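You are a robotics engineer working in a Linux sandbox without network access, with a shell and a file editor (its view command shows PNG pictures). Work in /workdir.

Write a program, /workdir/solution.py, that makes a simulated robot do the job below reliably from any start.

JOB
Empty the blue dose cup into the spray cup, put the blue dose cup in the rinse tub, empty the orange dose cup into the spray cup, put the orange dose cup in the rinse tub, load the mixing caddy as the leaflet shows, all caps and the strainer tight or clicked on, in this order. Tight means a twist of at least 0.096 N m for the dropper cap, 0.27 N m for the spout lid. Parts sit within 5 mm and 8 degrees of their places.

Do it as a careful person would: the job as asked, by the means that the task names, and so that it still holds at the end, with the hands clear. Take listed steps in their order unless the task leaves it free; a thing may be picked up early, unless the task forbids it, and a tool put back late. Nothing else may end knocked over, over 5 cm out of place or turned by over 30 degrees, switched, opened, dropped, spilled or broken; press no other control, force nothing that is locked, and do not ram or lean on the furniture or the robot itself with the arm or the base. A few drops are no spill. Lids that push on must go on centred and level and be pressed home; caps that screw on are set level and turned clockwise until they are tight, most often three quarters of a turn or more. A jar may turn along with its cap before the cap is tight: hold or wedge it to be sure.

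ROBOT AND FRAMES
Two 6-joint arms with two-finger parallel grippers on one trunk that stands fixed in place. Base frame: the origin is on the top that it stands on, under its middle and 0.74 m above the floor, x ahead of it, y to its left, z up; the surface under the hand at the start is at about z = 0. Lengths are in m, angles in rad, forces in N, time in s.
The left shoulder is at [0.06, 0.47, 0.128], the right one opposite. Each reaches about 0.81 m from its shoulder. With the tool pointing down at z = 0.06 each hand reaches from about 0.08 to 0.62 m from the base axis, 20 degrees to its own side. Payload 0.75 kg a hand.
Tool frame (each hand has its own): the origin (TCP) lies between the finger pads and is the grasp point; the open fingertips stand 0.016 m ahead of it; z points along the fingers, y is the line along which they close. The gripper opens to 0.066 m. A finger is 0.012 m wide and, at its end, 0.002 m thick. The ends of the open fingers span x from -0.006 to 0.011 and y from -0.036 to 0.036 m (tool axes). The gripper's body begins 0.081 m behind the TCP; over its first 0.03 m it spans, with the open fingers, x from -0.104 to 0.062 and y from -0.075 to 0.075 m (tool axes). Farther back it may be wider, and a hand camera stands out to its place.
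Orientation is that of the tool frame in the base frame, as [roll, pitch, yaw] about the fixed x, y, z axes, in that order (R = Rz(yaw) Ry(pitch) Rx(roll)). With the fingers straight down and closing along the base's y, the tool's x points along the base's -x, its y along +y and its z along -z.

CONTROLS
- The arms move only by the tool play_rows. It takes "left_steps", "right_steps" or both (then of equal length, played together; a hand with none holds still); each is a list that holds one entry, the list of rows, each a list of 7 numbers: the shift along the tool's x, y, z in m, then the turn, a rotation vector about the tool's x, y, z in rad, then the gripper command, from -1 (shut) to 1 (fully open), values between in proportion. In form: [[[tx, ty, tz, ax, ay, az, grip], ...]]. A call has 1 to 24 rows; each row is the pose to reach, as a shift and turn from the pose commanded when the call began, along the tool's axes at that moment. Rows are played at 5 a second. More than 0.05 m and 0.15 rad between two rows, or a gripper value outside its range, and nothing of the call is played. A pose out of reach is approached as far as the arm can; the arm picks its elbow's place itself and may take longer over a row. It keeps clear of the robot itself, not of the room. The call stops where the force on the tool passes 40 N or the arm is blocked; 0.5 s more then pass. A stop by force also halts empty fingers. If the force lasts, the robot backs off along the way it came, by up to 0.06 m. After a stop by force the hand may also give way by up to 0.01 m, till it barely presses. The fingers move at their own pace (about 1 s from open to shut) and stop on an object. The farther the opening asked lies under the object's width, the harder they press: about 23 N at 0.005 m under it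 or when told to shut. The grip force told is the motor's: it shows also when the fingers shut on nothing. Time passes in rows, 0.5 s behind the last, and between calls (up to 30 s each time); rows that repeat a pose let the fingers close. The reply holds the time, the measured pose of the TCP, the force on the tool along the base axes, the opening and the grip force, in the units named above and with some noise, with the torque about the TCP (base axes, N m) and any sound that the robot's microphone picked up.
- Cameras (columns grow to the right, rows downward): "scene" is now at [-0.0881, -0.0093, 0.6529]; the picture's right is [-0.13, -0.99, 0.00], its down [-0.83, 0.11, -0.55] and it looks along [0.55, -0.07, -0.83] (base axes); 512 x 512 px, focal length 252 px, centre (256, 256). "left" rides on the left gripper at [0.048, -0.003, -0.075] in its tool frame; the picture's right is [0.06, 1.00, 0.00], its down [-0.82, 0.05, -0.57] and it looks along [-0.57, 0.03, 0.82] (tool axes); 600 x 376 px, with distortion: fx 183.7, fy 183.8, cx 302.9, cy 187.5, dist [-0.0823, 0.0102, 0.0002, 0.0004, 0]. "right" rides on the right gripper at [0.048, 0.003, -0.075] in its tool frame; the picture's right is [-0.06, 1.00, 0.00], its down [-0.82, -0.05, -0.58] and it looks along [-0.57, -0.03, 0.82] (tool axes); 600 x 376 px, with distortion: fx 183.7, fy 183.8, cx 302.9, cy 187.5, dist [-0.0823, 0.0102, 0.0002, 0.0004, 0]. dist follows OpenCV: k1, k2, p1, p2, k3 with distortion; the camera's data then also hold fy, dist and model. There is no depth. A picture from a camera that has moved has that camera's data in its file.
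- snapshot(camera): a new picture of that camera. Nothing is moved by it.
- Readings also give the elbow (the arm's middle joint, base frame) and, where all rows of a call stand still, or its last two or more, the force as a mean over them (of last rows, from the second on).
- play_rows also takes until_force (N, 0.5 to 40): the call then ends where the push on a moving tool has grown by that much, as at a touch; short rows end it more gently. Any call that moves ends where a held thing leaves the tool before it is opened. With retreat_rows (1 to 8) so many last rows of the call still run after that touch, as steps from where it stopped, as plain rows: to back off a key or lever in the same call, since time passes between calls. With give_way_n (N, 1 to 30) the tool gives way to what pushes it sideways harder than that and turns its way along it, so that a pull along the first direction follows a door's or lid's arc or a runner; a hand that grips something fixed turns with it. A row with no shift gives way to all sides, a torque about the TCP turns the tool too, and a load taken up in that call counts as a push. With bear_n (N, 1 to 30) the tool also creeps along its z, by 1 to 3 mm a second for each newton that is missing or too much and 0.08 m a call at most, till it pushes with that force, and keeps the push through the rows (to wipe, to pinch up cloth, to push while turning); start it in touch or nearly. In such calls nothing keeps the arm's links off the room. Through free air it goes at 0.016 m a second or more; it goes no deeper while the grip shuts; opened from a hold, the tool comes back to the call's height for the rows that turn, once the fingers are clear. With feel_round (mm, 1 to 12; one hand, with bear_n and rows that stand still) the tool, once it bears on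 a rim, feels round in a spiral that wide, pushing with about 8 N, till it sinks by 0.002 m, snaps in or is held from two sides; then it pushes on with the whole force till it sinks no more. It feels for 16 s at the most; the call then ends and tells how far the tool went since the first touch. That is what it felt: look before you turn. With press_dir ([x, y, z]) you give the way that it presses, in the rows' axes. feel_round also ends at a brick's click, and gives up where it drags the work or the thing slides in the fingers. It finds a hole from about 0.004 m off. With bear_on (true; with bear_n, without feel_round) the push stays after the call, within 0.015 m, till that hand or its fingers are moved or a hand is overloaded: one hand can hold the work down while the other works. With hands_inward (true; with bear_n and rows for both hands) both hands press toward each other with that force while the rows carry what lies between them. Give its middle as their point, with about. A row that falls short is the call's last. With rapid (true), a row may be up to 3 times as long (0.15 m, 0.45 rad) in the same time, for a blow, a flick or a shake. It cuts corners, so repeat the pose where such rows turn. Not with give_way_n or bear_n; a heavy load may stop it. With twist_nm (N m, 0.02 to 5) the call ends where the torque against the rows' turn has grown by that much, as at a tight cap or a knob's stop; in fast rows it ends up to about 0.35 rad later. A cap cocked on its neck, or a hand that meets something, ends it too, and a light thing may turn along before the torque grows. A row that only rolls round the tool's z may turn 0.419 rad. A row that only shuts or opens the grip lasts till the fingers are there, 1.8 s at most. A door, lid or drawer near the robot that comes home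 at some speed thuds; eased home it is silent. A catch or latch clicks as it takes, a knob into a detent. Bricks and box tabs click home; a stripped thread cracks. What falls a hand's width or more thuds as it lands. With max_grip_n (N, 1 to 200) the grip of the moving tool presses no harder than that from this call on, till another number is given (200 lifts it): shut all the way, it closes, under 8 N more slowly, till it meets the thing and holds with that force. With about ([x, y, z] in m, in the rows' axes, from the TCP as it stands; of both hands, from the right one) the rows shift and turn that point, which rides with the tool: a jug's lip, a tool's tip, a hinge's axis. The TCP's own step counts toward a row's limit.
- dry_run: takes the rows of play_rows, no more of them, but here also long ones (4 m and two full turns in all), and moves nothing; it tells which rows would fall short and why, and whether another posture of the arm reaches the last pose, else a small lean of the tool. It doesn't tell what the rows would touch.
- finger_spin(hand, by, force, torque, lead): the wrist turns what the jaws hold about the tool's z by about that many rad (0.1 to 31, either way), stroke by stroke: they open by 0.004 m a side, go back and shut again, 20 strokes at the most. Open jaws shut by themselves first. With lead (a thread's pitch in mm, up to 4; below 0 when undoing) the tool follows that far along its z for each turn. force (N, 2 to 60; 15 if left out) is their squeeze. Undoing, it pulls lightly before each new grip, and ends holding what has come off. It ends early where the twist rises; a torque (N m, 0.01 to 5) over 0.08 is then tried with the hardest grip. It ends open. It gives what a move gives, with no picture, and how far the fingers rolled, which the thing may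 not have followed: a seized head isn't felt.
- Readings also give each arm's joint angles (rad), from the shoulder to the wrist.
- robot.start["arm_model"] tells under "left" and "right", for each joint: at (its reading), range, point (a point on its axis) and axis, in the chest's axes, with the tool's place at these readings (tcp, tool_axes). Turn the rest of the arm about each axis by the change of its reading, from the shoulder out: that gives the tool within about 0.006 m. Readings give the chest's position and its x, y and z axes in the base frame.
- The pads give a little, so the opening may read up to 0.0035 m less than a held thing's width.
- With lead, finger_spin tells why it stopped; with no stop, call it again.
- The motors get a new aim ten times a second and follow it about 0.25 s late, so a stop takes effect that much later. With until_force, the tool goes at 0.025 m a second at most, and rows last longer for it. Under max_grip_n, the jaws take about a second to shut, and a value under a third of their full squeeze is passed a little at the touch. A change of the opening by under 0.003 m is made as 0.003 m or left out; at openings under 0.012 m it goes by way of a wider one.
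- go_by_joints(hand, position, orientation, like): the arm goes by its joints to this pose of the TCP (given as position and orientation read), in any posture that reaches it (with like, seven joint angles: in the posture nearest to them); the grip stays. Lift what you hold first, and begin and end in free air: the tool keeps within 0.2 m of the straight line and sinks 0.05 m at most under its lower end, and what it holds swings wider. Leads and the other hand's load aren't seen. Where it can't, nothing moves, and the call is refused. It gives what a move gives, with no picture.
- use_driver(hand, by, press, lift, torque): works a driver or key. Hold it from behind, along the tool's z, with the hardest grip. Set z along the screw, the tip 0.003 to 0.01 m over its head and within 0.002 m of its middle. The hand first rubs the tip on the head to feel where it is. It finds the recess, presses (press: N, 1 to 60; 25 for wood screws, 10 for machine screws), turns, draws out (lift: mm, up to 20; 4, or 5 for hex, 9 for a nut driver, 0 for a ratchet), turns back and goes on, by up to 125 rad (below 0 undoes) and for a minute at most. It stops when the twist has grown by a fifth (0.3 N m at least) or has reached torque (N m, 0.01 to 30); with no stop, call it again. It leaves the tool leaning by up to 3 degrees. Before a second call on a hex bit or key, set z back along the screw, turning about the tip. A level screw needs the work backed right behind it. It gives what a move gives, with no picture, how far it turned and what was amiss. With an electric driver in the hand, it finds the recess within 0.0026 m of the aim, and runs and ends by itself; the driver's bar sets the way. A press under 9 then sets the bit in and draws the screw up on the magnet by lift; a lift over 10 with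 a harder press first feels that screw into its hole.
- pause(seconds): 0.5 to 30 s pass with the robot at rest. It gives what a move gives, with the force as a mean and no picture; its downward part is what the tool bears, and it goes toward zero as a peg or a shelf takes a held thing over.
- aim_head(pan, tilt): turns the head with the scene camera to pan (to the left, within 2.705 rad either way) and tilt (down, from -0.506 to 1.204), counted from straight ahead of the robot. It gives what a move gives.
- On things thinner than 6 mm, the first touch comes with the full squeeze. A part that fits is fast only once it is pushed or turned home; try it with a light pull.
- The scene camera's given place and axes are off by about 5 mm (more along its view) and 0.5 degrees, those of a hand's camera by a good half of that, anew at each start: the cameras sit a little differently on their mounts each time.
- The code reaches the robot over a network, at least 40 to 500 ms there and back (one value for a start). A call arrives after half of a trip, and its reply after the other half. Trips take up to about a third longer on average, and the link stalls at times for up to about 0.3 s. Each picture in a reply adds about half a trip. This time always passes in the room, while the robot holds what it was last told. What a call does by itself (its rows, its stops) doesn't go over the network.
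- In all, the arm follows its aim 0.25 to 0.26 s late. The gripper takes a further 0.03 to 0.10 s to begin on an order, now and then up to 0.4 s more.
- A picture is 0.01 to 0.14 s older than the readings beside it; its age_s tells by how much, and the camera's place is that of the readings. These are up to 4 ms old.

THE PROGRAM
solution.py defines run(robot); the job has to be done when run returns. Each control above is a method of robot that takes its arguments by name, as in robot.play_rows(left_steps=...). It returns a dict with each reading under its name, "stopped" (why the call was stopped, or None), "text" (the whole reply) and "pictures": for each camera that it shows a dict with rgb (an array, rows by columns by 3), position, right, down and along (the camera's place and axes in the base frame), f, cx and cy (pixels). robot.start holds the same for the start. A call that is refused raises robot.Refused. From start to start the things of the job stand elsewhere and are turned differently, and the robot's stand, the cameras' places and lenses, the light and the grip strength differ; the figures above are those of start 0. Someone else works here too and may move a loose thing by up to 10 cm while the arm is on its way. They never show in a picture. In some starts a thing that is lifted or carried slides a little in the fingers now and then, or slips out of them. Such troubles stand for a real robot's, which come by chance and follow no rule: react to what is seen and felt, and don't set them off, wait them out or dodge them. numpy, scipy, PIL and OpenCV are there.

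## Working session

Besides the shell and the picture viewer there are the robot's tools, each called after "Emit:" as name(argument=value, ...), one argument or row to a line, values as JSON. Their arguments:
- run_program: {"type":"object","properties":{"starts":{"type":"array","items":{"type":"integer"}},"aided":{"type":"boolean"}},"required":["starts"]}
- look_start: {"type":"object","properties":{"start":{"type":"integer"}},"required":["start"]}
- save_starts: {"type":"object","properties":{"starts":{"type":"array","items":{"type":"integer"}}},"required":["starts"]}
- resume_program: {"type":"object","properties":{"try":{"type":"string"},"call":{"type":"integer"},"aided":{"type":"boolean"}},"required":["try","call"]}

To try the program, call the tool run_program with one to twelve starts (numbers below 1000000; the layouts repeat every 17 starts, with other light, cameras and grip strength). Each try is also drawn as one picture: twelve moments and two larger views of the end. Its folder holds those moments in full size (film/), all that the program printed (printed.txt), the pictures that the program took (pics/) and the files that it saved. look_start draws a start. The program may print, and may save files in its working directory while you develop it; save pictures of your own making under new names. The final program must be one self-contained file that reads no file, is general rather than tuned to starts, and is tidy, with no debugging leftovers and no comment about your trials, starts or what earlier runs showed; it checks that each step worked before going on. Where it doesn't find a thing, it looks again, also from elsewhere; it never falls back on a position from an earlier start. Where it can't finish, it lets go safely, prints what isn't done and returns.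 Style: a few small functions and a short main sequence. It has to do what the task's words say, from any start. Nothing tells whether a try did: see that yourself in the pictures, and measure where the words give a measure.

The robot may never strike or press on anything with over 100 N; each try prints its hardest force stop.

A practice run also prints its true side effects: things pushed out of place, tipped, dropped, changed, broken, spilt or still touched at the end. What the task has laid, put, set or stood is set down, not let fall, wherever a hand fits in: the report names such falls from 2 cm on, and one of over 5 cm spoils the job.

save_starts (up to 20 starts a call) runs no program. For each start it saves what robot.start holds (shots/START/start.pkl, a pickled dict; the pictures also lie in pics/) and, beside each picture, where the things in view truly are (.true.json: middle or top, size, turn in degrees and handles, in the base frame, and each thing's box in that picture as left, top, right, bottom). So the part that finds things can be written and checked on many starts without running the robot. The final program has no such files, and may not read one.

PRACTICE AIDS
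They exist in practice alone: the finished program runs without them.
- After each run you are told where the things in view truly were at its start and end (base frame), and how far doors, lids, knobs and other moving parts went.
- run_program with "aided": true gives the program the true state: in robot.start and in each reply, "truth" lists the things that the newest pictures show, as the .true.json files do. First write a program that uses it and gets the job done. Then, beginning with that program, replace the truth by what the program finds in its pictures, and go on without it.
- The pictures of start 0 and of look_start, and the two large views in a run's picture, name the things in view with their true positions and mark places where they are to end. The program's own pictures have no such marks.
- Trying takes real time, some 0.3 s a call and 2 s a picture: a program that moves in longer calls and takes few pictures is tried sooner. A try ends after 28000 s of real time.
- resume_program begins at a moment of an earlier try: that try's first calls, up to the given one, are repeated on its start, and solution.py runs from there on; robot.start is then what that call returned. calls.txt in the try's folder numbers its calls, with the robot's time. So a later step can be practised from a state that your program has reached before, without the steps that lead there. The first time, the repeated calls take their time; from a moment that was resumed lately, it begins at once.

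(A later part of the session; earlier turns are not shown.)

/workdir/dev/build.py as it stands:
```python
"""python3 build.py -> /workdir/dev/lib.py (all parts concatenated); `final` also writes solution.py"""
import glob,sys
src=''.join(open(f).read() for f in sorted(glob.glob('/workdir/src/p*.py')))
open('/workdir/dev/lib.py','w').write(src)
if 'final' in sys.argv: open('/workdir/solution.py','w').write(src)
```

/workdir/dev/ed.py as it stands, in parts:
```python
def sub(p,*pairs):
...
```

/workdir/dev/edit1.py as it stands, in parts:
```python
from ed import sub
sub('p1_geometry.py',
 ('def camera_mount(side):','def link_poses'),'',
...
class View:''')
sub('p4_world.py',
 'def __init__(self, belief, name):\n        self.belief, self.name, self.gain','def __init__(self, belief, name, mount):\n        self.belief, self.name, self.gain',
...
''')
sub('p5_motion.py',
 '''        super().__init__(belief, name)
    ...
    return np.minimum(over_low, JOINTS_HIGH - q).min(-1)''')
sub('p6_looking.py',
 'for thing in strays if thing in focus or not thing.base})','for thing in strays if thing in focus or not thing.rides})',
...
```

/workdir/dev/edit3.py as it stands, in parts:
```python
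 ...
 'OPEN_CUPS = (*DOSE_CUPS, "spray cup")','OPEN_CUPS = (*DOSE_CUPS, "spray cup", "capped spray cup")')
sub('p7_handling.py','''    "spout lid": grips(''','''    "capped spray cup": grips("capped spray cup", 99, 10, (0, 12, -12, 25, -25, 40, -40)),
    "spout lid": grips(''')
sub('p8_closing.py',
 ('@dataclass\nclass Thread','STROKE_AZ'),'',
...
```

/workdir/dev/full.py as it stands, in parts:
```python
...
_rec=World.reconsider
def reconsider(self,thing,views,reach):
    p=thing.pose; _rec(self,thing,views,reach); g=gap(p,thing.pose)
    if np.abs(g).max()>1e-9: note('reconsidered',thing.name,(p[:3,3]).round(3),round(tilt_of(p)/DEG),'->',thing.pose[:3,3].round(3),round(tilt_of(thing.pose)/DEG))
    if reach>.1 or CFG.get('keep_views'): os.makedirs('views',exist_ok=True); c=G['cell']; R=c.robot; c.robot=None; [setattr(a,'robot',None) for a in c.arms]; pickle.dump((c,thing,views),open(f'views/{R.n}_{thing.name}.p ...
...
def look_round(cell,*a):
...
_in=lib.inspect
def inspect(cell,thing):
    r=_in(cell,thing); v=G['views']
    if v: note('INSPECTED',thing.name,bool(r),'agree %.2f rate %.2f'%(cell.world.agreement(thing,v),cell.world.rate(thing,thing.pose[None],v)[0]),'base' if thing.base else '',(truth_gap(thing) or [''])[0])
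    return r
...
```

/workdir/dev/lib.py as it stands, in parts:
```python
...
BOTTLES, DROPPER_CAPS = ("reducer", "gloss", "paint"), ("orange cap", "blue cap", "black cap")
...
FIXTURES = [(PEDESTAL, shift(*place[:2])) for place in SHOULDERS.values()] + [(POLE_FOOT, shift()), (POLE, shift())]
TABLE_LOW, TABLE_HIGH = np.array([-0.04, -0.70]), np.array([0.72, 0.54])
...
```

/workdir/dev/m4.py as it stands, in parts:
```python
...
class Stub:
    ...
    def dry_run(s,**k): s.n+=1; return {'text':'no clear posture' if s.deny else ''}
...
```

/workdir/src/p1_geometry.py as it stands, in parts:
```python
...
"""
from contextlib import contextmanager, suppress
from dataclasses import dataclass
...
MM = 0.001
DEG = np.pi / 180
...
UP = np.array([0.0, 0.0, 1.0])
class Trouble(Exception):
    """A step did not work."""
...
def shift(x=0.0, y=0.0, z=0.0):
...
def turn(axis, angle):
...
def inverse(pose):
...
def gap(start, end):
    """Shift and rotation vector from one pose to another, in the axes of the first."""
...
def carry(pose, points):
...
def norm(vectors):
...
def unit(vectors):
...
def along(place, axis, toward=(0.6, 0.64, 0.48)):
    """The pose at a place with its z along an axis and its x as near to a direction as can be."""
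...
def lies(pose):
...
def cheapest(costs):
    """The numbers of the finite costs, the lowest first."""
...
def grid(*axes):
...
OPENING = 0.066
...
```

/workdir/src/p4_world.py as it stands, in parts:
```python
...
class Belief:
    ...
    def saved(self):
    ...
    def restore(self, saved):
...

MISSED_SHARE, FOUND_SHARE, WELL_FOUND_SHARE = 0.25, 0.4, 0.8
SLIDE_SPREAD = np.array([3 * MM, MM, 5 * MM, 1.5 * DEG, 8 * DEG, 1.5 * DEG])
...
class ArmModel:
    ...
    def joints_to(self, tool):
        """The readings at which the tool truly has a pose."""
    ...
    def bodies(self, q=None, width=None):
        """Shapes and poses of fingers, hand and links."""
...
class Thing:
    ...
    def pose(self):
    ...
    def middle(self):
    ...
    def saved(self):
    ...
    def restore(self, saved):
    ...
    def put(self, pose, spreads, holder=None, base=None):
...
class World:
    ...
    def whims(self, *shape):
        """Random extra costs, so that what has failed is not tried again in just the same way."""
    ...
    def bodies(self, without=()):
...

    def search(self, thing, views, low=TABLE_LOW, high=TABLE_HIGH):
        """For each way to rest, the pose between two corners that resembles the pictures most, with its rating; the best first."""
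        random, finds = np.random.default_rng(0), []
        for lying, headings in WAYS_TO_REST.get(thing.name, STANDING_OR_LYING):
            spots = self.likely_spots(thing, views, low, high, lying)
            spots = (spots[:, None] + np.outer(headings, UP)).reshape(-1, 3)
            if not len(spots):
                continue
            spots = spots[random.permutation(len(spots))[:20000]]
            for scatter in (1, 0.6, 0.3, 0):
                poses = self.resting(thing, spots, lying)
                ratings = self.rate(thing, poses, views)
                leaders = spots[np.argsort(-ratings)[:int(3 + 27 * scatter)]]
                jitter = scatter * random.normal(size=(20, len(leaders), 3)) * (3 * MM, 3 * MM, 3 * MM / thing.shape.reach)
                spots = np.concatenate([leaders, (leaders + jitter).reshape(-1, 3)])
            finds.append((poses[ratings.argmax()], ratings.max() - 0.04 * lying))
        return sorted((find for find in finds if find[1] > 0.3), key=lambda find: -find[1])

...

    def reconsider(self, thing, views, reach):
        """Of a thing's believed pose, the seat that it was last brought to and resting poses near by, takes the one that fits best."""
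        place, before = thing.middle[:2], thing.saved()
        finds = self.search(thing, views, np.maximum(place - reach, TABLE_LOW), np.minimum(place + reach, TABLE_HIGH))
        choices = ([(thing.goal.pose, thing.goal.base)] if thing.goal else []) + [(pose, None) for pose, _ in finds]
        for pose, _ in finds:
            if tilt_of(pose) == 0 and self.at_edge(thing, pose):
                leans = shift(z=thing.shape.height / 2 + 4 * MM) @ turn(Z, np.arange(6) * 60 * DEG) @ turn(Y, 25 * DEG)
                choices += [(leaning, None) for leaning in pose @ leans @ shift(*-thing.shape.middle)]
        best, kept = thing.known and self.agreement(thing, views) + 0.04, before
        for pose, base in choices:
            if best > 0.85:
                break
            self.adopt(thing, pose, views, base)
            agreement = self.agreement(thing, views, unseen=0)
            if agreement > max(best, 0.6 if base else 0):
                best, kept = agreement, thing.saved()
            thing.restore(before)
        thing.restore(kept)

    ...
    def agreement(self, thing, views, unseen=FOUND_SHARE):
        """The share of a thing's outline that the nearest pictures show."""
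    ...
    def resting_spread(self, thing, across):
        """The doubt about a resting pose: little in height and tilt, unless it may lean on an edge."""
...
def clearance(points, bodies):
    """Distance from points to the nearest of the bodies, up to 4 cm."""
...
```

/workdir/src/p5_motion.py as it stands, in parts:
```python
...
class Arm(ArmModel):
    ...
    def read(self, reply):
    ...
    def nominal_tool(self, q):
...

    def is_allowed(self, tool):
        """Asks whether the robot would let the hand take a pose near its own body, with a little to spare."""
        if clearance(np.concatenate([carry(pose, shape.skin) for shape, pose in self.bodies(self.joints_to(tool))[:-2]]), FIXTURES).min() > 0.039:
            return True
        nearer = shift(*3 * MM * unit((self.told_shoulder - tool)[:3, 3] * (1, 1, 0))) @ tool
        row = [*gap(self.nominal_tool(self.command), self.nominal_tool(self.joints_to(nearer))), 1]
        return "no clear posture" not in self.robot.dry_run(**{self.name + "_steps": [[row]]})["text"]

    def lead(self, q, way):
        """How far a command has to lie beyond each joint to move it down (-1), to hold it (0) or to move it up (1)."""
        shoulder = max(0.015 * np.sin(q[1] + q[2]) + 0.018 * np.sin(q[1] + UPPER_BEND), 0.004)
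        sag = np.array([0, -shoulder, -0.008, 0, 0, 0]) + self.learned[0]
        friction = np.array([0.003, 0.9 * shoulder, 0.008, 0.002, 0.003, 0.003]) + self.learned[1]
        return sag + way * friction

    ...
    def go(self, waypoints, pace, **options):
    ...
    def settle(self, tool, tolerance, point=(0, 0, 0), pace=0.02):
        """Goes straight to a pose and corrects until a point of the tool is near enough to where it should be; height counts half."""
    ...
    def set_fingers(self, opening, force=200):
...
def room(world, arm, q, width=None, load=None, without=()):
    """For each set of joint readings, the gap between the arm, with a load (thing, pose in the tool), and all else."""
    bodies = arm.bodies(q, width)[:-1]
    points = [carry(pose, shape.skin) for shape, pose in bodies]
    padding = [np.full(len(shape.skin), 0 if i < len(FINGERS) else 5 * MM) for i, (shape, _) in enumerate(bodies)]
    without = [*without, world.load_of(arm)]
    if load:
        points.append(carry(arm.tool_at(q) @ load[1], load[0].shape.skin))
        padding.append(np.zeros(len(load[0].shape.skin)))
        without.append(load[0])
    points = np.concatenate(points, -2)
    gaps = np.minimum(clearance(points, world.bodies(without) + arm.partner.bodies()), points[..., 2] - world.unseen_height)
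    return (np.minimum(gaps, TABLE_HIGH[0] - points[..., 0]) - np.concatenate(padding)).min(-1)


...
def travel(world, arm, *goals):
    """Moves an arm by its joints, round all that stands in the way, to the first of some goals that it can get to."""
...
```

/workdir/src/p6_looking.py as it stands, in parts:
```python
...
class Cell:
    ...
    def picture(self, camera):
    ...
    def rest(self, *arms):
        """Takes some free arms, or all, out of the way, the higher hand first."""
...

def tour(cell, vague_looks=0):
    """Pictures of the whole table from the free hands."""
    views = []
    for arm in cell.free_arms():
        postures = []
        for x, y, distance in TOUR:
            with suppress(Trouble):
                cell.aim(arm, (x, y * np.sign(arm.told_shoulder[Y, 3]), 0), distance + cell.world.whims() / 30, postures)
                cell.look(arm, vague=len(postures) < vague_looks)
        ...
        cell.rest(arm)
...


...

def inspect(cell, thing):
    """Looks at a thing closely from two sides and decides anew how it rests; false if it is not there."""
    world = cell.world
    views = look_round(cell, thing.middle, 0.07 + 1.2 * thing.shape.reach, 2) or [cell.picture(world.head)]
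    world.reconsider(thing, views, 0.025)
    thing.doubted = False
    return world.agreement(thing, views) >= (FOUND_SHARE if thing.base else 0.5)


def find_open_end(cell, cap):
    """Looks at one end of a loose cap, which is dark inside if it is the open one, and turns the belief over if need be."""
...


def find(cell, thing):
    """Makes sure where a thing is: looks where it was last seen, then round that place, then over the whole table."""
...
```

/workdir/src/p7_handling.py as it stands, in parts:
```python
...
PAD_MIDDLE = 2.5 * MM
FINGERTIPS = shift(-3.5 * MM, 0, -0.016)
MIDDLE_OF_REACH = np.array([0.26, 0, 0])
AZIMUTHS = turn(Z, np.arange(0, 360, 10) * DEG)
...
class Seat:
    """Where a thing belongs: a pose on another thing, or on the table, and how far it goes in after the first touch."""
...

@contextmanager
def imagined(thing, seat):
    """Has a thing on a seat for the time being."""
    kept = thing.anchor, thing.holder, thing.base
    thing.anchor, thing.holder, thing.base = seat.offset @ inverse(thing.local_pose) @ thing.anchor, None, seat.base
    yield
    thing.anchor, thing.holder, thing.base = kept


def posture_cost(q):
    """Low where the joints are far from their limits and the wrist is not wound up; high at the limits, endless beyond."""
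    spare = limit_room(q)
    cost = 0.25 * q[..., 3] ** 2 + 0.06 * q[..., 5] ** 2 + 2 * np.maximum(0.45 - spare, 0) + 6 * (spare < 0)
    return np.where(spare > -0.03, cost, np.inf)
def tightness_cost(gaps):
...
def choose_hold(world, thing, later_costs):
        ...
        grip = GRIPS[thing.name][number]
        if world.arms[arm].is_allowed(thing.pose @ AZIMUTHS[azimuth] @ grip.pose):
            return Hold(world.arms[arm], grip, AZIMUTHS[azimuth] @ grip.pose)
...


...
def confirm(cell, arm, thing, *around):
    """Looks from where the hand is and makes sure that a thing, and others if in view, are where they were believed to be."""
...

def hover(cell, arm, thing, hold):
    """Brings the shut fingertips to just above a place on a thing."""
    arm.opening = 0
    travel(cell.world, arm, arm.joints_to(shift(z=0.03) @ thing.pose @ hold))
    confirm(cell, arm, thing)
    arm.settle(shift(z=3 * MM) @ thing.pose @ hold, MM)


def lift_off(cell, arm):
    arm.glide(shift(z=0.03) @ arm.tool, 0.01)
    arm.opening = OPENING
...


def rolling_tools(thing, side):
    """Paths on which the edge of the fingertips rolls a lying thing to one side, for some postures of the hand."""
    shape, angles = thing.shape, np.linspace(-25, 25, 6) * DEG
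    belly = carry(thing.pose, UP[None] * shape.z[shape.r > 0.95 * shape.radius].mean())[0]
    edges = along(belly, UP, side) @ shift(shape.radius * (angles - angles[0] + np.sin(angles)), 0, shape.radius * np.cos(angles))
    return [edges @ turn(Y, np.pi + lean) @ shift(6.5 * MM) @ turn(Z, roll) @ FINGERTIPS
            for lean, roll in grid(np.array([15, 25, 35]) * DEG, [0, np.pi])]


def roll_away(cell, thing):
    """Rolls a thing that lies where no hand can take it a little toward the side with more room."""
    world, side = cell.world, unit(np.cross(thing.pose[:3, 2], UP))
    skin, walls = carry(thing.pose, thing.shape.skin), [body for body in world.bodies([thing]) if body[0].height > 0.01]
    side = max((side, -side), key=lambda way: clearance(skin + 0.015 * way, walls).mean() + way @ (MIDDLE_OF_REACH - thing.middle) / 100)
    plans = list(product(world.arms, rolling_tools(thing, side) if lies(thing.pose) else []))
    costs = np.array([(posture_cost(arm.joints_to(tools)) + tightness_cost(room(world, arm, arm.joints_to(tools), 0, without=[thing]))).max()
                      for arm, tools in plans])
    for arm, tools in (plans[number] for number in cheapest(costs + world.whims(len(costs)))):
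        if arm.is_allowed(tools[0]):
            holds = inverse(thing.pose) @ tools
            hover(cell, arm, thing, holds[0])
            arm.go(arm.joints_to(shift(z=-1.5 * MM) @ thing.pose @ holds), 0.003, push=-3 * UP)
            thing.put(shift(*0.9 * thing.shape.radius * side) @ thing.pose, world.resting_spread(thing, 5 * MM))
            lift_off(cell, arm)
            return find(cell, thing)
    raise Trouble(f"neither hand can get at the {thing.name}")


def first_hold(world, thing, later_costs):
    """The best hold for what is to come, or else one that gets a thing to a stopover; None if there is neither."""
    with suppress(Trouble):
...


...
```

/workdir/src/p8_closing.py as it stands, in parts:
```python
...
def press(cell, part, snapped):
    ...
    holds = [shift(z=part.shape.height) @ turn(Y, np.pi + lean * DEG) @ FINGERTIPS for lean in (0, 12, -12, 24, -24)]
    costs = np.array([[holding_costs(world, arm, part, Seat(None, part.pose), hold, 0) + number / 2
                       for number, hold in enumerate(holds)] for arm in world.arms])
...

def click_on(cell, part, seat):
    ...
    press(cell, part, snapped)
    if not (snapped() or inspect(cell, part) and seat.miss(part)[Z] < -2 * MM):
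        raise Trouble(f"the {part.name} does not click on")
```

View /tmp/a.png

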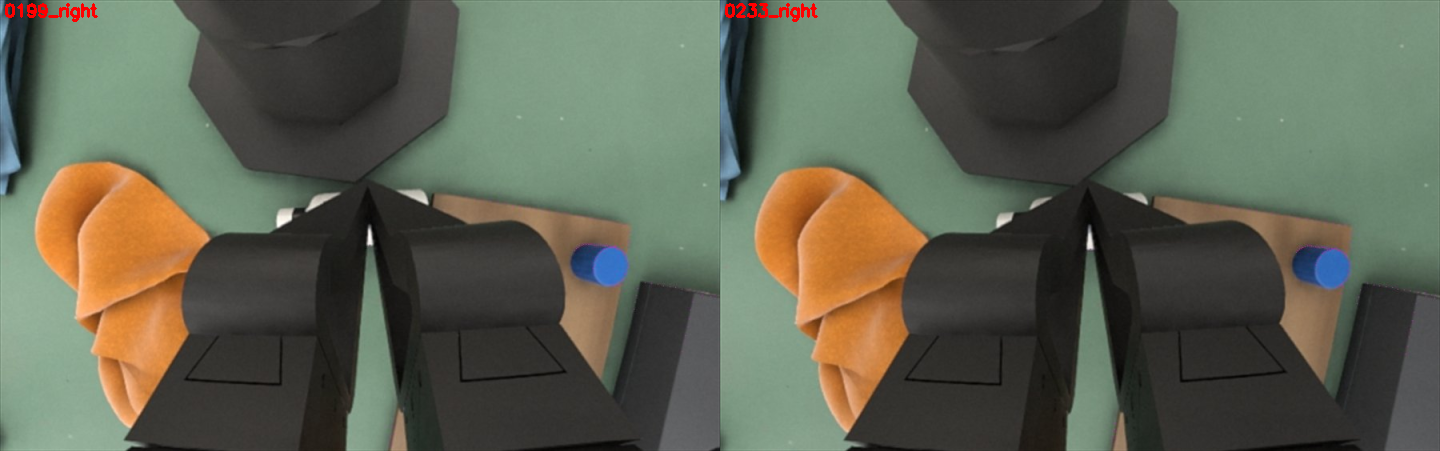

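```bash
cd /workdir/dev; export OMP_NUM_THREADS=1; python3 - <<'E'
from ed import sub
sub('p5_motion.py',
('    def is_allowed','    def lead('),
'''    def is_allowed(self, tool, opening, spare):
        """Asks whether the robot would let the hand take a pose near its own body, with some room to spare."""
        hand = self.bodies(self.joints_to(tool), opening)[:-2]
        if min(clearance(carry(pose, shape.skin), FIXTURES).min() for shape, pose in hand) > 0.039:
            return True
        if abs(self.width - opening) > 4 * MM:
            self.set_fingers(opening)
        nearer = shift(*spare * unit((self.told_shoulder - tool)[:3, 3] * (1, 1, 0))) @ tool
        row = [*gap(self.nominal_tool(self.command), self.nominal_tool(self.joints_to(nearer))), 2 * opening / OPENING - 1]
        return "no clear posture" not in self.robot.dry_run(**{self.name + "_steps": [[row]]})["text"]

''',
'    bodies = arm.bodies(q, width)[:-1]\n','    bodies = arm.bodies(q, max(arm.width, arm.opening) if width is None else width)[:-1]\n')
sub('p7_handling.py',
'.is_allowed(thing.pose @ AZIMUTHS[azimuth] @ grip.pose)','.is_allowed(thing.pose @ AZIMUTHS[azimuth] @ grip.pose, grip.opening, 6 * MM)',
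'FINGERTIPS = shift(-3.5 * MM, 0, -0.016)','FINGERTIPS, AJAR = shift(-3.5 * MM, 0, -0.016), 0.03',
('def hover','def lift_off'),
'''def hover(cell, arm, thing, hold):
    """Brings the fingertips to just above a place on a thing, and shuts them after a look between them."""
    arm.opening = AJAR
    travel(cell.world, arm, arm.joints_to(shift(z=0.025) @ thing.pose @ hold))
    confirm(cell, arm, thing)
    arm.set_fingers(0)
    arm.settle(shift(z=3 * MM) @ thing.pose @ hold, MM)


''',
('def rolling_tools','def first_hold'),
'''def rolling_tools(thing, side):
    """Paths on which the edge of the fingertips rolls a lying thing to one side, for some postures of the hand."""
    shape = thing.shape
    belly = along(carry(thing.pose, UP[None] * shape.z[shape.r > 0.95 * shape.radius].mean())[0], UP, side)
    for first, lean, roll in grid([-25, -10, 5], [25, 15, 35], [0, 180]) * DEG:
        angles = np.linspace(first, 30 * DEG, 6)
        edges = belly @ shift(shape.radius * (angles - first + np.sin(angles)), 0, shape.radius * np.cos(angles))
        yield edges @ turn(Y, np.pi + lean) @ shift(6.5 * MM) @ turn(Z, roll) @ FINGERTIPS


def roll_away(cell, thing):
    """Rolls a thing that lies where no hand can take it a little toward the side with more room."""
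    world, side = cell.world, unit(np.cross(thing.pose[:3, 2], UP))
    skin, walls = carry(thing.pose, thing.shape.skin), [body for body in world.bodies([thing]) if body[0].height > 0.01]
    side = max((side, -side), key=lambda way: clearance(skin + 0.015 * way, walls).mean() + way @ (MIDDLE_OF_REACH - thing.middle) / 100)
    plans = list(product(rolling_tools(thing, side) if lies(thing.pose) else [], world.arms))
    costs = [posture_cost(arm.joints_to(tools)).max() + tightness_cost(room(world, arm, arm.joints_to(tools), AJAR, without=[thing]).min())
             for tools, arm in plans]
    for tools, arm in (plans[number] for number in cheapest(costs + np.arange(len(plans)) / 10 + world.whims(len(plans)))):
        if arm.is_allowed(tools[0], AJAR, 3 * MM):
            holds = inverse(thing.pose) @ tools
            hover(cell, arm, thing, holds[0])
            arm.go(arm.joints_to(shift(z=-1.5 * MM) @ thing.pose @ holds), 0.003, push=-3 * UP)
            thing.put(shift(*thing.shape.radius * side) @ thing.pose, world.resting_spread(thing, 5 * MM))
            lift_off(cell, arm)
            return find(cell, thing)
    raise Trouble(f"neither hand can get at the {thing.name}")


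''')
sub('p8_closing.py','Seat(None, part.pose), hold, 0) + number / 2','Seat(None, part.pose), hold, AJAR) + number / 2',
'inspect(cell, part) and seat','inspect(cell, part) > SURE_SHARE and seat')
sub('p4_world.py',
'MISSED_SHARE, FOUND_SHARE, WELL_FOUND_SHARE = 0.25, 0.4, 0.8','MISSED_SHARE, FOUND_SHARE, LIKELY_SHARE, SURE_SHARE, WELL_FOUND_SHARE = 0.25, 0.4, 0.5, 0.72, 0.8',
'def search(self, thing, views, low=TABLE_LOW, high=TABLE_HIGH):','def search(self, thing, views, low=TABLE_LOW, high=TABLE_HIGH, ruled_out=()):',
'''            spots = (spots[:, None] + np.outer(headings, UP)).reshape(-1, 3)
''','''            for place in ruled_out:
                spots = spots[norm(spots[:, :2] - place[:2]) > 0.035]
            spots = (spots[:, None] + np.outer(headings, UP)).reshape(-1, 3)
''',
'if find[1] > 0.3)','if find[1] > (0.2 if ruled_out else 0.3))',
'def reconsider(self, thing, views, reach):','def reconsider(self, thing, views, place, reach, ruled_out=()):',
('        place, before = thing.middle[:2], thing.saved()','        choices = '),
'''        low, high = np.clip([place[:2] - reach, place[:2] + reach], TABLE_LOW, TABLE_HIGH)
        before, finds = thing.saved(), self.search(thing, views, low, high, ruled_out)
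''')
sub('p6_looking.py',
('def inspect','def find_open_end'),
'''def inspect(cell, thing):
    """Looks at a thing closely from two sides and decides anew how it rests; tells how surely it is there, more so if seated."""
    world = cell.world
    views = look_round(cell, thing.middle, 0.07 + 1.2 * thing.shape.reach, 2) or [cell.picture(world.head)]
    world.reconsider(thing, views, thing.middle, 0.025)
    thing.doubted = False
    return world.agreement(thing, views) + 0.33 * bool(thing.base)


''',
('def find(cell',None),
'''def hunt(cell, thing, place, reach, ruled_out, best):
    """Looks over an area and inspects the likeliest places there; gives the better of that find and the best so far."""
    world = cell.world
    views = [cell.picture(world.head), *(tour(cell) if reach == 1 else look_round(cell, place, 0.24, 4))]
    for _ in range(3):
        thing.known = False
        world.reconsider(thing, views, place, reach, ruled_out)
        if not thing.known:
            break
        ruled_out.append(thing.middle)
        best = max(best, (inspect(cell, thing), thing.saved()), key=lambda found: found[0])
        if best[0] > SURE_SHARE:
            break
    thing.restore(best[1])
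    return best


def find(cell, thing):
    """Makes sure where a thing is: looks where it was last seen, then round that place, then over the whole table."""
    place, ruled_out = thing.middle, []
    with cell.wary_of(thing) if thing.doubted else nullcontext():
        best = thing.known and inspect(cell, thing), thing.saved()
    for reach, enough in [(0.14, SURE_SHARE)] * thing.known + [(1, SURE_SHARE), (1, LIKELY_SHARE)]:
        if best[0] < enough:
            with cell.wary_of(thing):
                best = hunt(cell, thing, place, reach, ruled_out, best)
    if best[0] < LIKELY_SHARE and not thing.base:
        raise Trouble(f"the {thing.name} is nowhere to be seen")
    if thing.name in (*DROPPER_CAPS, "dust cap") and not thing.base:
        find_open_end(cell, thing)
''',
'''

def tour(''','''
    @contextmanager
    def wary_of(self, thing):
        """Keeps the hands above a thing that may be anywhere."""
        self.rest()
        self.world.unseen_height = thing.shape.height + 0.01
        try:
            yield
        finally:
            self.world.unseen_height = 0


def tour(''')
sub('p1_geometry.py','contextmanager, suppress','contextmanager, nullcontext, suppress')
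s=open('full.py').read()
s=s.replace('def reconsider(self,thing,views,reach):','def reconsider(self,thing,views,place,reach,*a):').replace('_rec(self,thing,views,reach)','_rec(self,thing,views,place,reach,*a)').replace("thing.name,bool(r),","thing.name,'%.2f'%r,")
open('full.py','w').write(s)
E
python3 build.py; python3 m4.py 2>&1 | tail -3; sed -n '/^def review/,/^def look_over/p' ../src/p9_job.py | head -5
```

```text
    self.read(self.robot.play_rows(**{self.name + "_steps": [rows.tolist()]}, **options))
              ^^^^^^^^^^^^^^^^^^^^
AttributeError: 'Stub' object has no attribute 'play_rows'
def review(cell, needed):
    """Looks for the things that a step needs if they are in doubt, and for all others that pictures did not bear out."""
    for thing in list(cell.world.things.values()):
        if thing in needed and not thing.known or thing.doubted and not thing.holder:
            try:
```

```bash
cd /workdir; cat solution.py; cat dev/cfg.json; ls; ls dev; wc -l src/*.py; cat dev/full.py; cat dev/su.sh
```

```text
import sys
sys.path.insert(0,'/workdir/dev')
from full import run
{"keep_views":0,"steps":{"1":[4,5,6],"6":[4,5,6],"*":[]}}
bak
dev
pics
runs
shots
solution.py
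src
start0
view
D.pkl
P0.pkl
W0.pkl
X.pkl
__pycache__
a1.py
a2.py
a3.py
a4.py
a5.py
a6.py
a7.py
b1.py
b2.py
b3.py
b4.py
b5.py
build.py
c1.py
c2.py
c3.py
c4.py
c5.py
cad0.py
cands.pkl
cfg.json
ck.py
d1.py
d2.py
d3.py
d4.py
dv.py
e1.py
e10.py
e11.py
e12.py
e2.py
e3.py
e4.py
e5.py
e6.py
e7.py
e8.py
e9.py
ed.py
edit1.py
edit2.py
edit3.py
f1.py
full.py
g1.py
g2.py
g3.py
h1.py
kin0.py
l1.py
l10.py
l2.py
l3.py
l4.py
l5.py
l6.py
l7.py
l8.py
l9.py
lay.py
leaf.pkl
lg.sh
lib.py
m1.py
m2.py
m3.py
m4.py
mask_left.npy
mask_right.npy
mock.py
pal.pkl
pr1.py
pr2.py
s1.py
sh.py
su.sh
survey0.py
t1.py
tr.py
v1.py
v2.py
vis0.py
   154 src/p1_geometry.py
   186 src/p2_shapes.py
    73 src/p2b_things.py
   174 src/p3_vision.py
   491 src/p4_world.py
   223 src/p5_motion.py
   182 src/p6_looking.py
   459 src/p7_handling.py
   187 src/p8_closing.py
   120 src/p9_job.py
  2249 total
# dev: the whole job with tracing and a checkpoint before each step
from tr import *
CFG=json.load(open('/workdir/dev/cfg.json'))
_rec=World.reconsider
def reconsider(self,thing,views,place,reach,*a):
    p=thing.pose; _rec(self,thing,views,place,reach,*a); g=gap(p,thing.pose)
    if np.abs(g).max()>1e-9: note('reconsidered',thing.name,(p[:3,3]).round(3),round(tilt_of(p)/DEG),'->',thing.pose[:3,3].round(3),round(tilt_of(thing.pose)/DEG))
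    if reach>.1 or CFG.get('keep_views'): os.makedirs('views',exist_ok=True); c=G['cell']; R=c.robot; c.robot=None; [setattr(a,'robot',None) for a in c.arms]; pickle.dump((c,thing,views),open(f'views/{R.n}_{thing.name}.pkl','wb')); c.robot=R; [setattr(a,'robot',R) for a in c.arms]
World.reconsider=reconsider
_pt=lib.plan_twist
def plan_twist(*a):
    r=_pt(*a); note('plan_twist',short(r)); return r
lib.plan_twist=plan_twist
_lr=lib.look_round
def look_round(cell,*a):
    G['views']=_lr(cell,*a); return G['views']
lib.look_round=look_round
_in=lib.inspect
def inspect(cell,thing):
    r=_in(cell,thing); v=G['views']
    if v: note('INSPECTED',thing.name,'%.2f'%r,'agree %.2f rate %.2f'%(cell.world.agreement(thing,v),cell.world.rate(thing,thing.pose[None],v)[0]),'base' if thing.base else '',(truth_gap(thing) or [''])[0])
    return r
lib.inspect=inspect
for n in ('roll_away',): wrap(lib,n)
START=int(os.getcwd().split('start')[-1]) if 'start' in os.getcwd() else 0
def gaps(cell):
    note('GAPS',' '.join(f'{abbr(t.name)}:{truth_gap(t)[0]},{truth_gap(t)[2]}/{truth_gap(t)[3]}' for t in cell.world.known(PARTS) if truth_gap(t)))
@guarded
def run(robot):
    cell=begin(robot,CFG.get('ck')); R=G['R']
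    if not CFG.get('ck'): cell.steps=list(steps_of_job(cell.world)); cell.number=0
    only=CFG.get('steps',{}); only=only.get(str(START%17),only.get('*'))
    try:
        if not CFG.get('ck'): lib.survey(cell); note('FOUND',' '.join(f'{abbr(t.name)}:{t.middle.round(3)},{tilt_of(t.pose)/DEG:.0f}' if t.known else abbr(t.name)+':MISSING' for t in cell.world.things.values())); gaps(cell)
        while cell.steps and cell.number<CFG.get('until',99):
            if only is not None and cell.number not in only: cell.steps.pop(0); cell.number+=1; continue
            checkpoint(cell,str(cell.number)); note('STEP',cell.number,cell.steps[0][0],'real',round(time.time()-T0))
            attempt(cell,*cell.steps[0][1:]); cell.steps.pop(0); cell.number+=1
        print('DONE',cell.number); note('DONE')
    except (Trouble,robot.Refused) as trouble:
        note('GIVING UP',trouble); print('GIVING UP at',cell.number,trouble)
        with suppress(robot.Refused): lib.recover(cell,False)
    cell.rest(); checkpoint(cell,'end')
#!/bin/bash
# su.sh RUN [starts]: summary of troubles
r=$1; shift
for d in $(if [ $# -gt 0 ]; then for s in "$@"; do echo /workdir/runs/${r}_start$s; done; else ls -d /workdir/runs/${r}_start*; fi); do echo "== $(basename $d) $(grep -c . $d/out.txt)"; grep -E "STEP|TROUBLE|GIVING|STOPPED|Traceback|Error|DONE" $d/out.txt | grep -v "torque grew" | sed -E 's/; the commanded pose.*//; s/ real [0-9]+//; s/  +/ /g' | awk '/STEP/{s=$0; next} {if(s){print s; s=""} k=$0; sub(/^\[[ 0-9]*\]/,"",k); if(k==p){n++}else{if(n)print "   x" n+1; n=0; print "   " $0}; p=k} END{if(n)print "   x" n+1}' | cut -c1-150; done
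```

```bash
cd /workdir; echo '{"keep_views":0}' > dev/cfg.json; cd dev; export OMP_NUM_THREADS=1; python3 build.py; cat ../src/p6_looking.py; cat ../src/p9_job.py
```

```text
# ---------------------------------------------------------------- looking

TOUR = ((0.33, 0.06, 0.28), (0.48, 0.25, 0.27), (0.33, 0.38, 0.25), (0.15, 0.2, 0.25),
        (0.2, 0.02, 0.25), (0.42, 0.05, 0.26), (0.33, 0.05, 0.3), (0.35, 0.25, 0.33))


class Cell:
    """The robot with what it believes."""

    def __init__(self, robot):
        belief = Belief()
        self.robot, self.arms = robot, [Arm(robot, belief, name) for name in SHOULDERS]
        self.world, self.view = World(belief, self.arms), None
        for arm, partner in (self.arms, self.arms[::-1]):
            arm.partner = partner
            arm.take_command()

    def picture(self, camera):
        self.view = self.world.view(camera, self.robot.snapshot(camera=camera.name)["pictures"][camera.name])
        if camera in self.arms:
            camera.q = self.view.setting
        return self.view

    def look(self, camera, *focus, vague=False):
        """Takes a picture and corrects the belief with it; gives for each thing the share of its outline that was found."""
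        world = self.world
        camera.forget_posture()
        view, before = self.picture(camera), world.belief.saved()
        shares = world.correct(view, world.known(), vague_slot=camera.slot if vague else None)
        shares.pop(world["leaflet"], None)
        strays = [thing for thing, share in shares.items() if share < (WELL_FOUND_SHARE if thing in focus else FOUND_SHARE)]
        if strays and not vague:
            world.belief.restore(before)
            world.correct(view, [thing for thing in world.known() if thing not in strays])
            shares.update({thing: world.follow_up(thing, view) for thing in strays if thing in focus or not thing.rides})
        for thing, share in shares.items():
            thing.doubted = share < (0.6 if thing.doubted else MISSED_SHARE)
        return shares

    def aim(self, arm, target, distance, earlier=(), side=None):
        """Points a hand's camera at a place."""
        travel(self.world, arm, *islice(viewpoints(self.world, arm, np.asarray(target), distance, earlier, side), 0, 24, 3))

    def free_arms(self, near=0):
        """The arms that hold nothing, the one nearer to a place first."""
        return sorted((arm for arm in self.arms if not self.world.load_of(arm)), key=lambda arm: norm(arm.told_shoulder[:3, 3] - near))

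    def rest(self, *arms):
        """Takes some free arms, or all, out of the way, the higher hand first."""
        for arm in 2 * sorted(arms or self.free_arms(), key=lambda arm: -arm.tool[2, 3]):
            if effort(arm.q, HOME) > 0.1:
                with suppress(Trouble):
                    travel(self.world, arm, HOME)

    @contextmanager
    def wary_of(self, thing):
        """Keeps the hands above a thing that may be anywhere."""
        self.rest()
        self.world.unseen_height = thing.shape.height + 0.01
        try:
            yield
        finally:
            self.world.unseen_height = 0


def tour(cell, vague_looks=0):
    """Pictures of the whole table from the free hands."""
    views = []
    for arm in cell.free_arms():
        postures = []
        for x, y, distance in TOUR:
            with suppress(Trouble):
                cell.aim(arm, (x, y * np.sign(arm.told_shoulder[Y, 3]), 0), distance + cell.world.whims() / 30, postures)
                cell.look(arm, vague=len(postures) < vague_looks)
                postures.append(arm.q)
                views.append(cell.view)
        cell.rest(arm)
    return views


def look_round(cell, place, distance, count):
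    """Pictures of a place from several sides, from the nearest free hand that can take them."""
    views = []
    for arm in cell.free_arms(place):
        with suppress(Trouble):
            while len(views) < count:
                if arm.partner in cell.free_arms():
                    cell.rest(arm.partner)
                cell.aim(arm, place, distance, [view.setting for view in views if view.camera is arm])
                cell.look(arm)
                views.append(cell.view)
    return views


def find_furniture(cell):
    """Finds caddy, boards and tub in the scene picture: the cups' board is left of the caddy, the bottles' right of it."""
    world, view = cell.world, cell.picture(cell.world.head)
    for name in FLOOR_HEIGHTS:
        low, high = TABLE_LOW.copy(), TABLE_HIGH.copy()
        if name.endswith("board"):
            (low if name == "cup board" else high)[Y] = world["caddy"].middle[Y]
        for pose, _ in world.search(world[name], [view], low, high):
            world[name].put(pose, world.resting_spread(world[name], 8 * MM))
    world.correct(view, world.known())
    for flat in world.known():
        world.unsettle(flat)
    return view


def survey(cell):
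    """Looks over the whole table with both hands, which also shows the errors of arms and cameras, and finds all things."""
    world = cell.world
    for arm in cell.arms:
        arm.follow([HOME])
    views = [find_furniture(cell), *tour(cell, vague_looks=3)]
    world.correct(views[0], world.known())
    for view in views:
        view.refresh()
    world.locate([world[name] for name in FLOOR_HEIGHTS if not world[name].known], views)
    world.locate([world["leaflet"]], views, low=world["caddy"].middle[:2] + (0.08, -0.4))
    world.locate([world[name] for name in PARTS], views)
    world.unseen_height = 0
    for thing in sorted((world[name] for name in PARTS), key=lambda thing: (not thing.known, thing.middle[Y])):
        with suppress(Trouble):
            find(cell, thing)


def inspect(cell, thing):
    """Looks at a thing closely from two sides and decides anew how it rests; tells how surely it is there, more so if seated."""
    world = cell.world
    views = look_round(cell, thing.middle, 0.07 + 1.2 * thing.shape.reach, 2) or [cell.picture(world.head)]
    world.reconsider(thing, views, thing.middle, 0.025)
    thing.doubted = False
    return world.agreement(thing, views) + 0.33 * bool(thing.base)


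def find_open_end(cell, cap):
    """Looks at one end of a loose cap, which is dark inside if it is the open one, and turns the belief over if need be."""
    turned_over = shift(z=cap.shape.height) @ turn(X, np.pi)
    for arm, top in product(cell.free_arms(cap.middle), (True, False)):
        end = turned_over if top else np.eye(4)
        with suppress(Trouble):
            cell.aim(arm, (cap.pose @ end)[:3, 3], 0.08, side=-(cap.pose @ end)[:3, 2])
            cell.look(arm, cap)
            inside, rim = (cell.view.brightness(carry(cap.pose @ end, share * cap.shape.radius * circle(24))) for share in (0.4, 0.9))
            if (inside < 0.65 * rim) == top:
                cap.put(cap.pose @ turned_over, spread(MM, 0.5 * MM, DEG, DEG))
            return


def hunt(cell, thing, place, reach, ruled_out, best):
    """Looks over an area and inspects the likeliest places there; gives the better of that find and the best so far."""
    world = cell.world
    views = [cell.picture(world.head), *(tour(cell) if reach == 1 else look_round(cell, place, 0.24, 4))]
    for _ in range(3):
        thing.known = False
        world.reconsider(thing, views, place, reach, ruled_out)
        if not thing.known:
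            break
        ruled_out.append(thing.middle)
        best = max(best, (inspect(cell, thing), thing.saved()), key=lambda found: found[0])
        if best[0] > SURE_SHARE:
            break
    thing.restore(best[1])
    return best


def find(cell, thing):
    """Makes sure where a thing is: looks where it was last seen, then round that place, then over the whole table."""
    place, ruled_out = thing.middle, []
    with cell.wary_of(thing) if thing.doubted else nullcontext():
        best = thing.known and inspect(cell, thing), thing.saved()
    for reach, enough in [(0.14, SURE_SHARE)] * thing.known + [(1, SURE_SHARE), (1, LIKELY_SHARE)]:
        if best[0] < enough:
            with cell.wary_of(thing):
                best = hunt(cell, thing, place, reach, ruled_out, best)
    if best[0] < LIKELY_SHARE and not thing.base:
        raise Trouble(f"the {thing.name} is nowhere to be seen")
    if thing.name in (*DROPPER_CAPS, "dust cap") and not thing.base:
        find_open_end(cell, thing)


# ---------------------------------------------------------------- the job

TRIES = 6


def height_over_floor(world, thing):
    skin = carry(thing.pose, thing.shape.skin)
    return (skin[:, Z] - world.floor_under(skin)).min()


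def park(cell, thing):
    """Puts a held thing down by touch, on a free seat if it can get there."""
    world, arm = cell.world, thing.holder
    with suppress(Trouble):
        seat = turned_seat(world, arm, thing, stopover(world, thing, 0)[0])
        travel(world, arm, arm.joints_to(tool_for(thing, seat, 0.025)))
    height = height_over_floor(world, thing) + 5 * MM
    with suppress(Trouble):
        lower(thing, Seat(None, shift(z=-height) @ thing.pose, height))
    with suppress(Trouble):
        let_go(cell, thing)
    thing.doubted = True


def recover(cell, keep_load):
    """Frees the hands from what they touch and takes them out of the way, with a load that they still have or after parking it."""
    world = cell.world
    for arm in sorted(cell.arms, key=lambda arm: -arm.tool[2, 3]):
        load = world.load_of(arm)
        if load and arm.width < 0.6 * arm.grip.width:
            load.put(shift(z=-height_over_floor(world, load)) @ load.pose, spread(4 * MM, 2 * MM, 3 * DEG, 0))
            load.doubted, load = True, None
        with suppress(Trouble):
            if load and keep_load:
                load.loosen(SLIDE_SPREAD)
                raised = arm.joints_to(shift(z=0.04) @ arm.tool)
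                travel(world, arm, *(raised * (share, 1, 1, 1, 1, 1) for share in (0.4, 0.7, 1)))
                cell.look(arm, load)
            elif not load and room(world, arm, arm.q) < 0.01:
                back_off(arm, max(arm.width + 0.014, arm.opening))
    cell.rest()
    for arm in cell.arms:
        if world.load_of(arm) and not keep_load:
            park(cell, world.load_of(arm))


def review(cell, needed):
    """Looks for the things that a step needs if they are in doubt, and for all others that pictures did not bear out."""
    for thing in list(cell.world.things.values()):
        if thing in needed and not thing.known or thing.doubted and not thing.holder:
            try:
                find(cell, thing)
            except Trouble:
                if thing in needed:
                    raise
    cell.rest()


def attempt(cell, action, *arguments):
    """Does a step; after a mishap it frees the hands, looks where the things are, and tries again."""
    things = [item.base if isinstance(item, Seat) else item for item in arguments]
    for failures in range(TRIES):
        cell.world.whim = max(failures - 1, 0)
        try:
            if failures:
                recover(cell, keep_load=failures % 3)
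            review(cell, things)
            return action(cell, *arguments)
        except (Trouble, cell.robot.Refused) as trouble:
            reason = trouble
            for thing in things:
                thing.doubted = True
    raise Trouble(reason)


def look_over(cell, *things):
    for thing in things:
        look_round(cell, thing.middle, 0.22, 2)
        cell.rest()


def steps_of_job(world):
    """The steps in their order, each as its words, an action and the action's arguments."""
    cup, caddy, tub = world["spray cup"], world["caddy"], world["rinse tub"]
    seats = {name: Seat(caddy, shift(x, y, floor), caddy.shape.height - floor) for name, (x, y, _, floor) in HOLES.items()}
    seats.update({name: Seat(tub, shift(x, 0, FLOOR_HEIGHTS[tub.name])) for name, x in zip(DOSE_CUPS, (0.035, -0.035))})

    def placing(name, verb="put"):
        return f"{verb} the {name} in the {seats[name].base.name}", put, world[name], seats[name]

    for name in DOSE_CUPS:
        yield f"empty the {name}", empty, world[name], cup, seats[name]
        yield placing(name)
    for jars in BOTTLES, [cup.name]:
        yield from map(placing, jars)
        for name in jars:
            yield f"screw the {THREADS[name].cap} on the {name}", close, world[name], world[THREADS[name].cap]
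            yield placing(name, "keep")
    spout = SHAPES["capped spray cup"].height
    yield "click the strainer in", click_on, world["strainer"], Seat(cup, shift(z=spout - 8.5 * MM), 8.5 * MM)
    yield "click the dust cap on", click_on, world["dust cap"], Seat(cup, shift(z=spout - 9 * MM), 18 * MM)
    yield "look the work over", look_over, caddy, tub
    yield from (placing(name, "leave") for name in seats)


def run(robot):
    cell = Cell(robot)
    steps = list(steps_of_job(cell.world))
    try:
        survey(cell)
        while steps:
            attempt(cell, *steps[0][1:])
            steps.pop(0)
    except (Trouble, robot.Refused) as trouble:
        with suppress(robot.Refused):
            recover(cell, keep_load=False)
        print(f"Giving up, as {trouble}. Not done: " + "; ".join(step[0] for step in steps))
    cell.rest()
```

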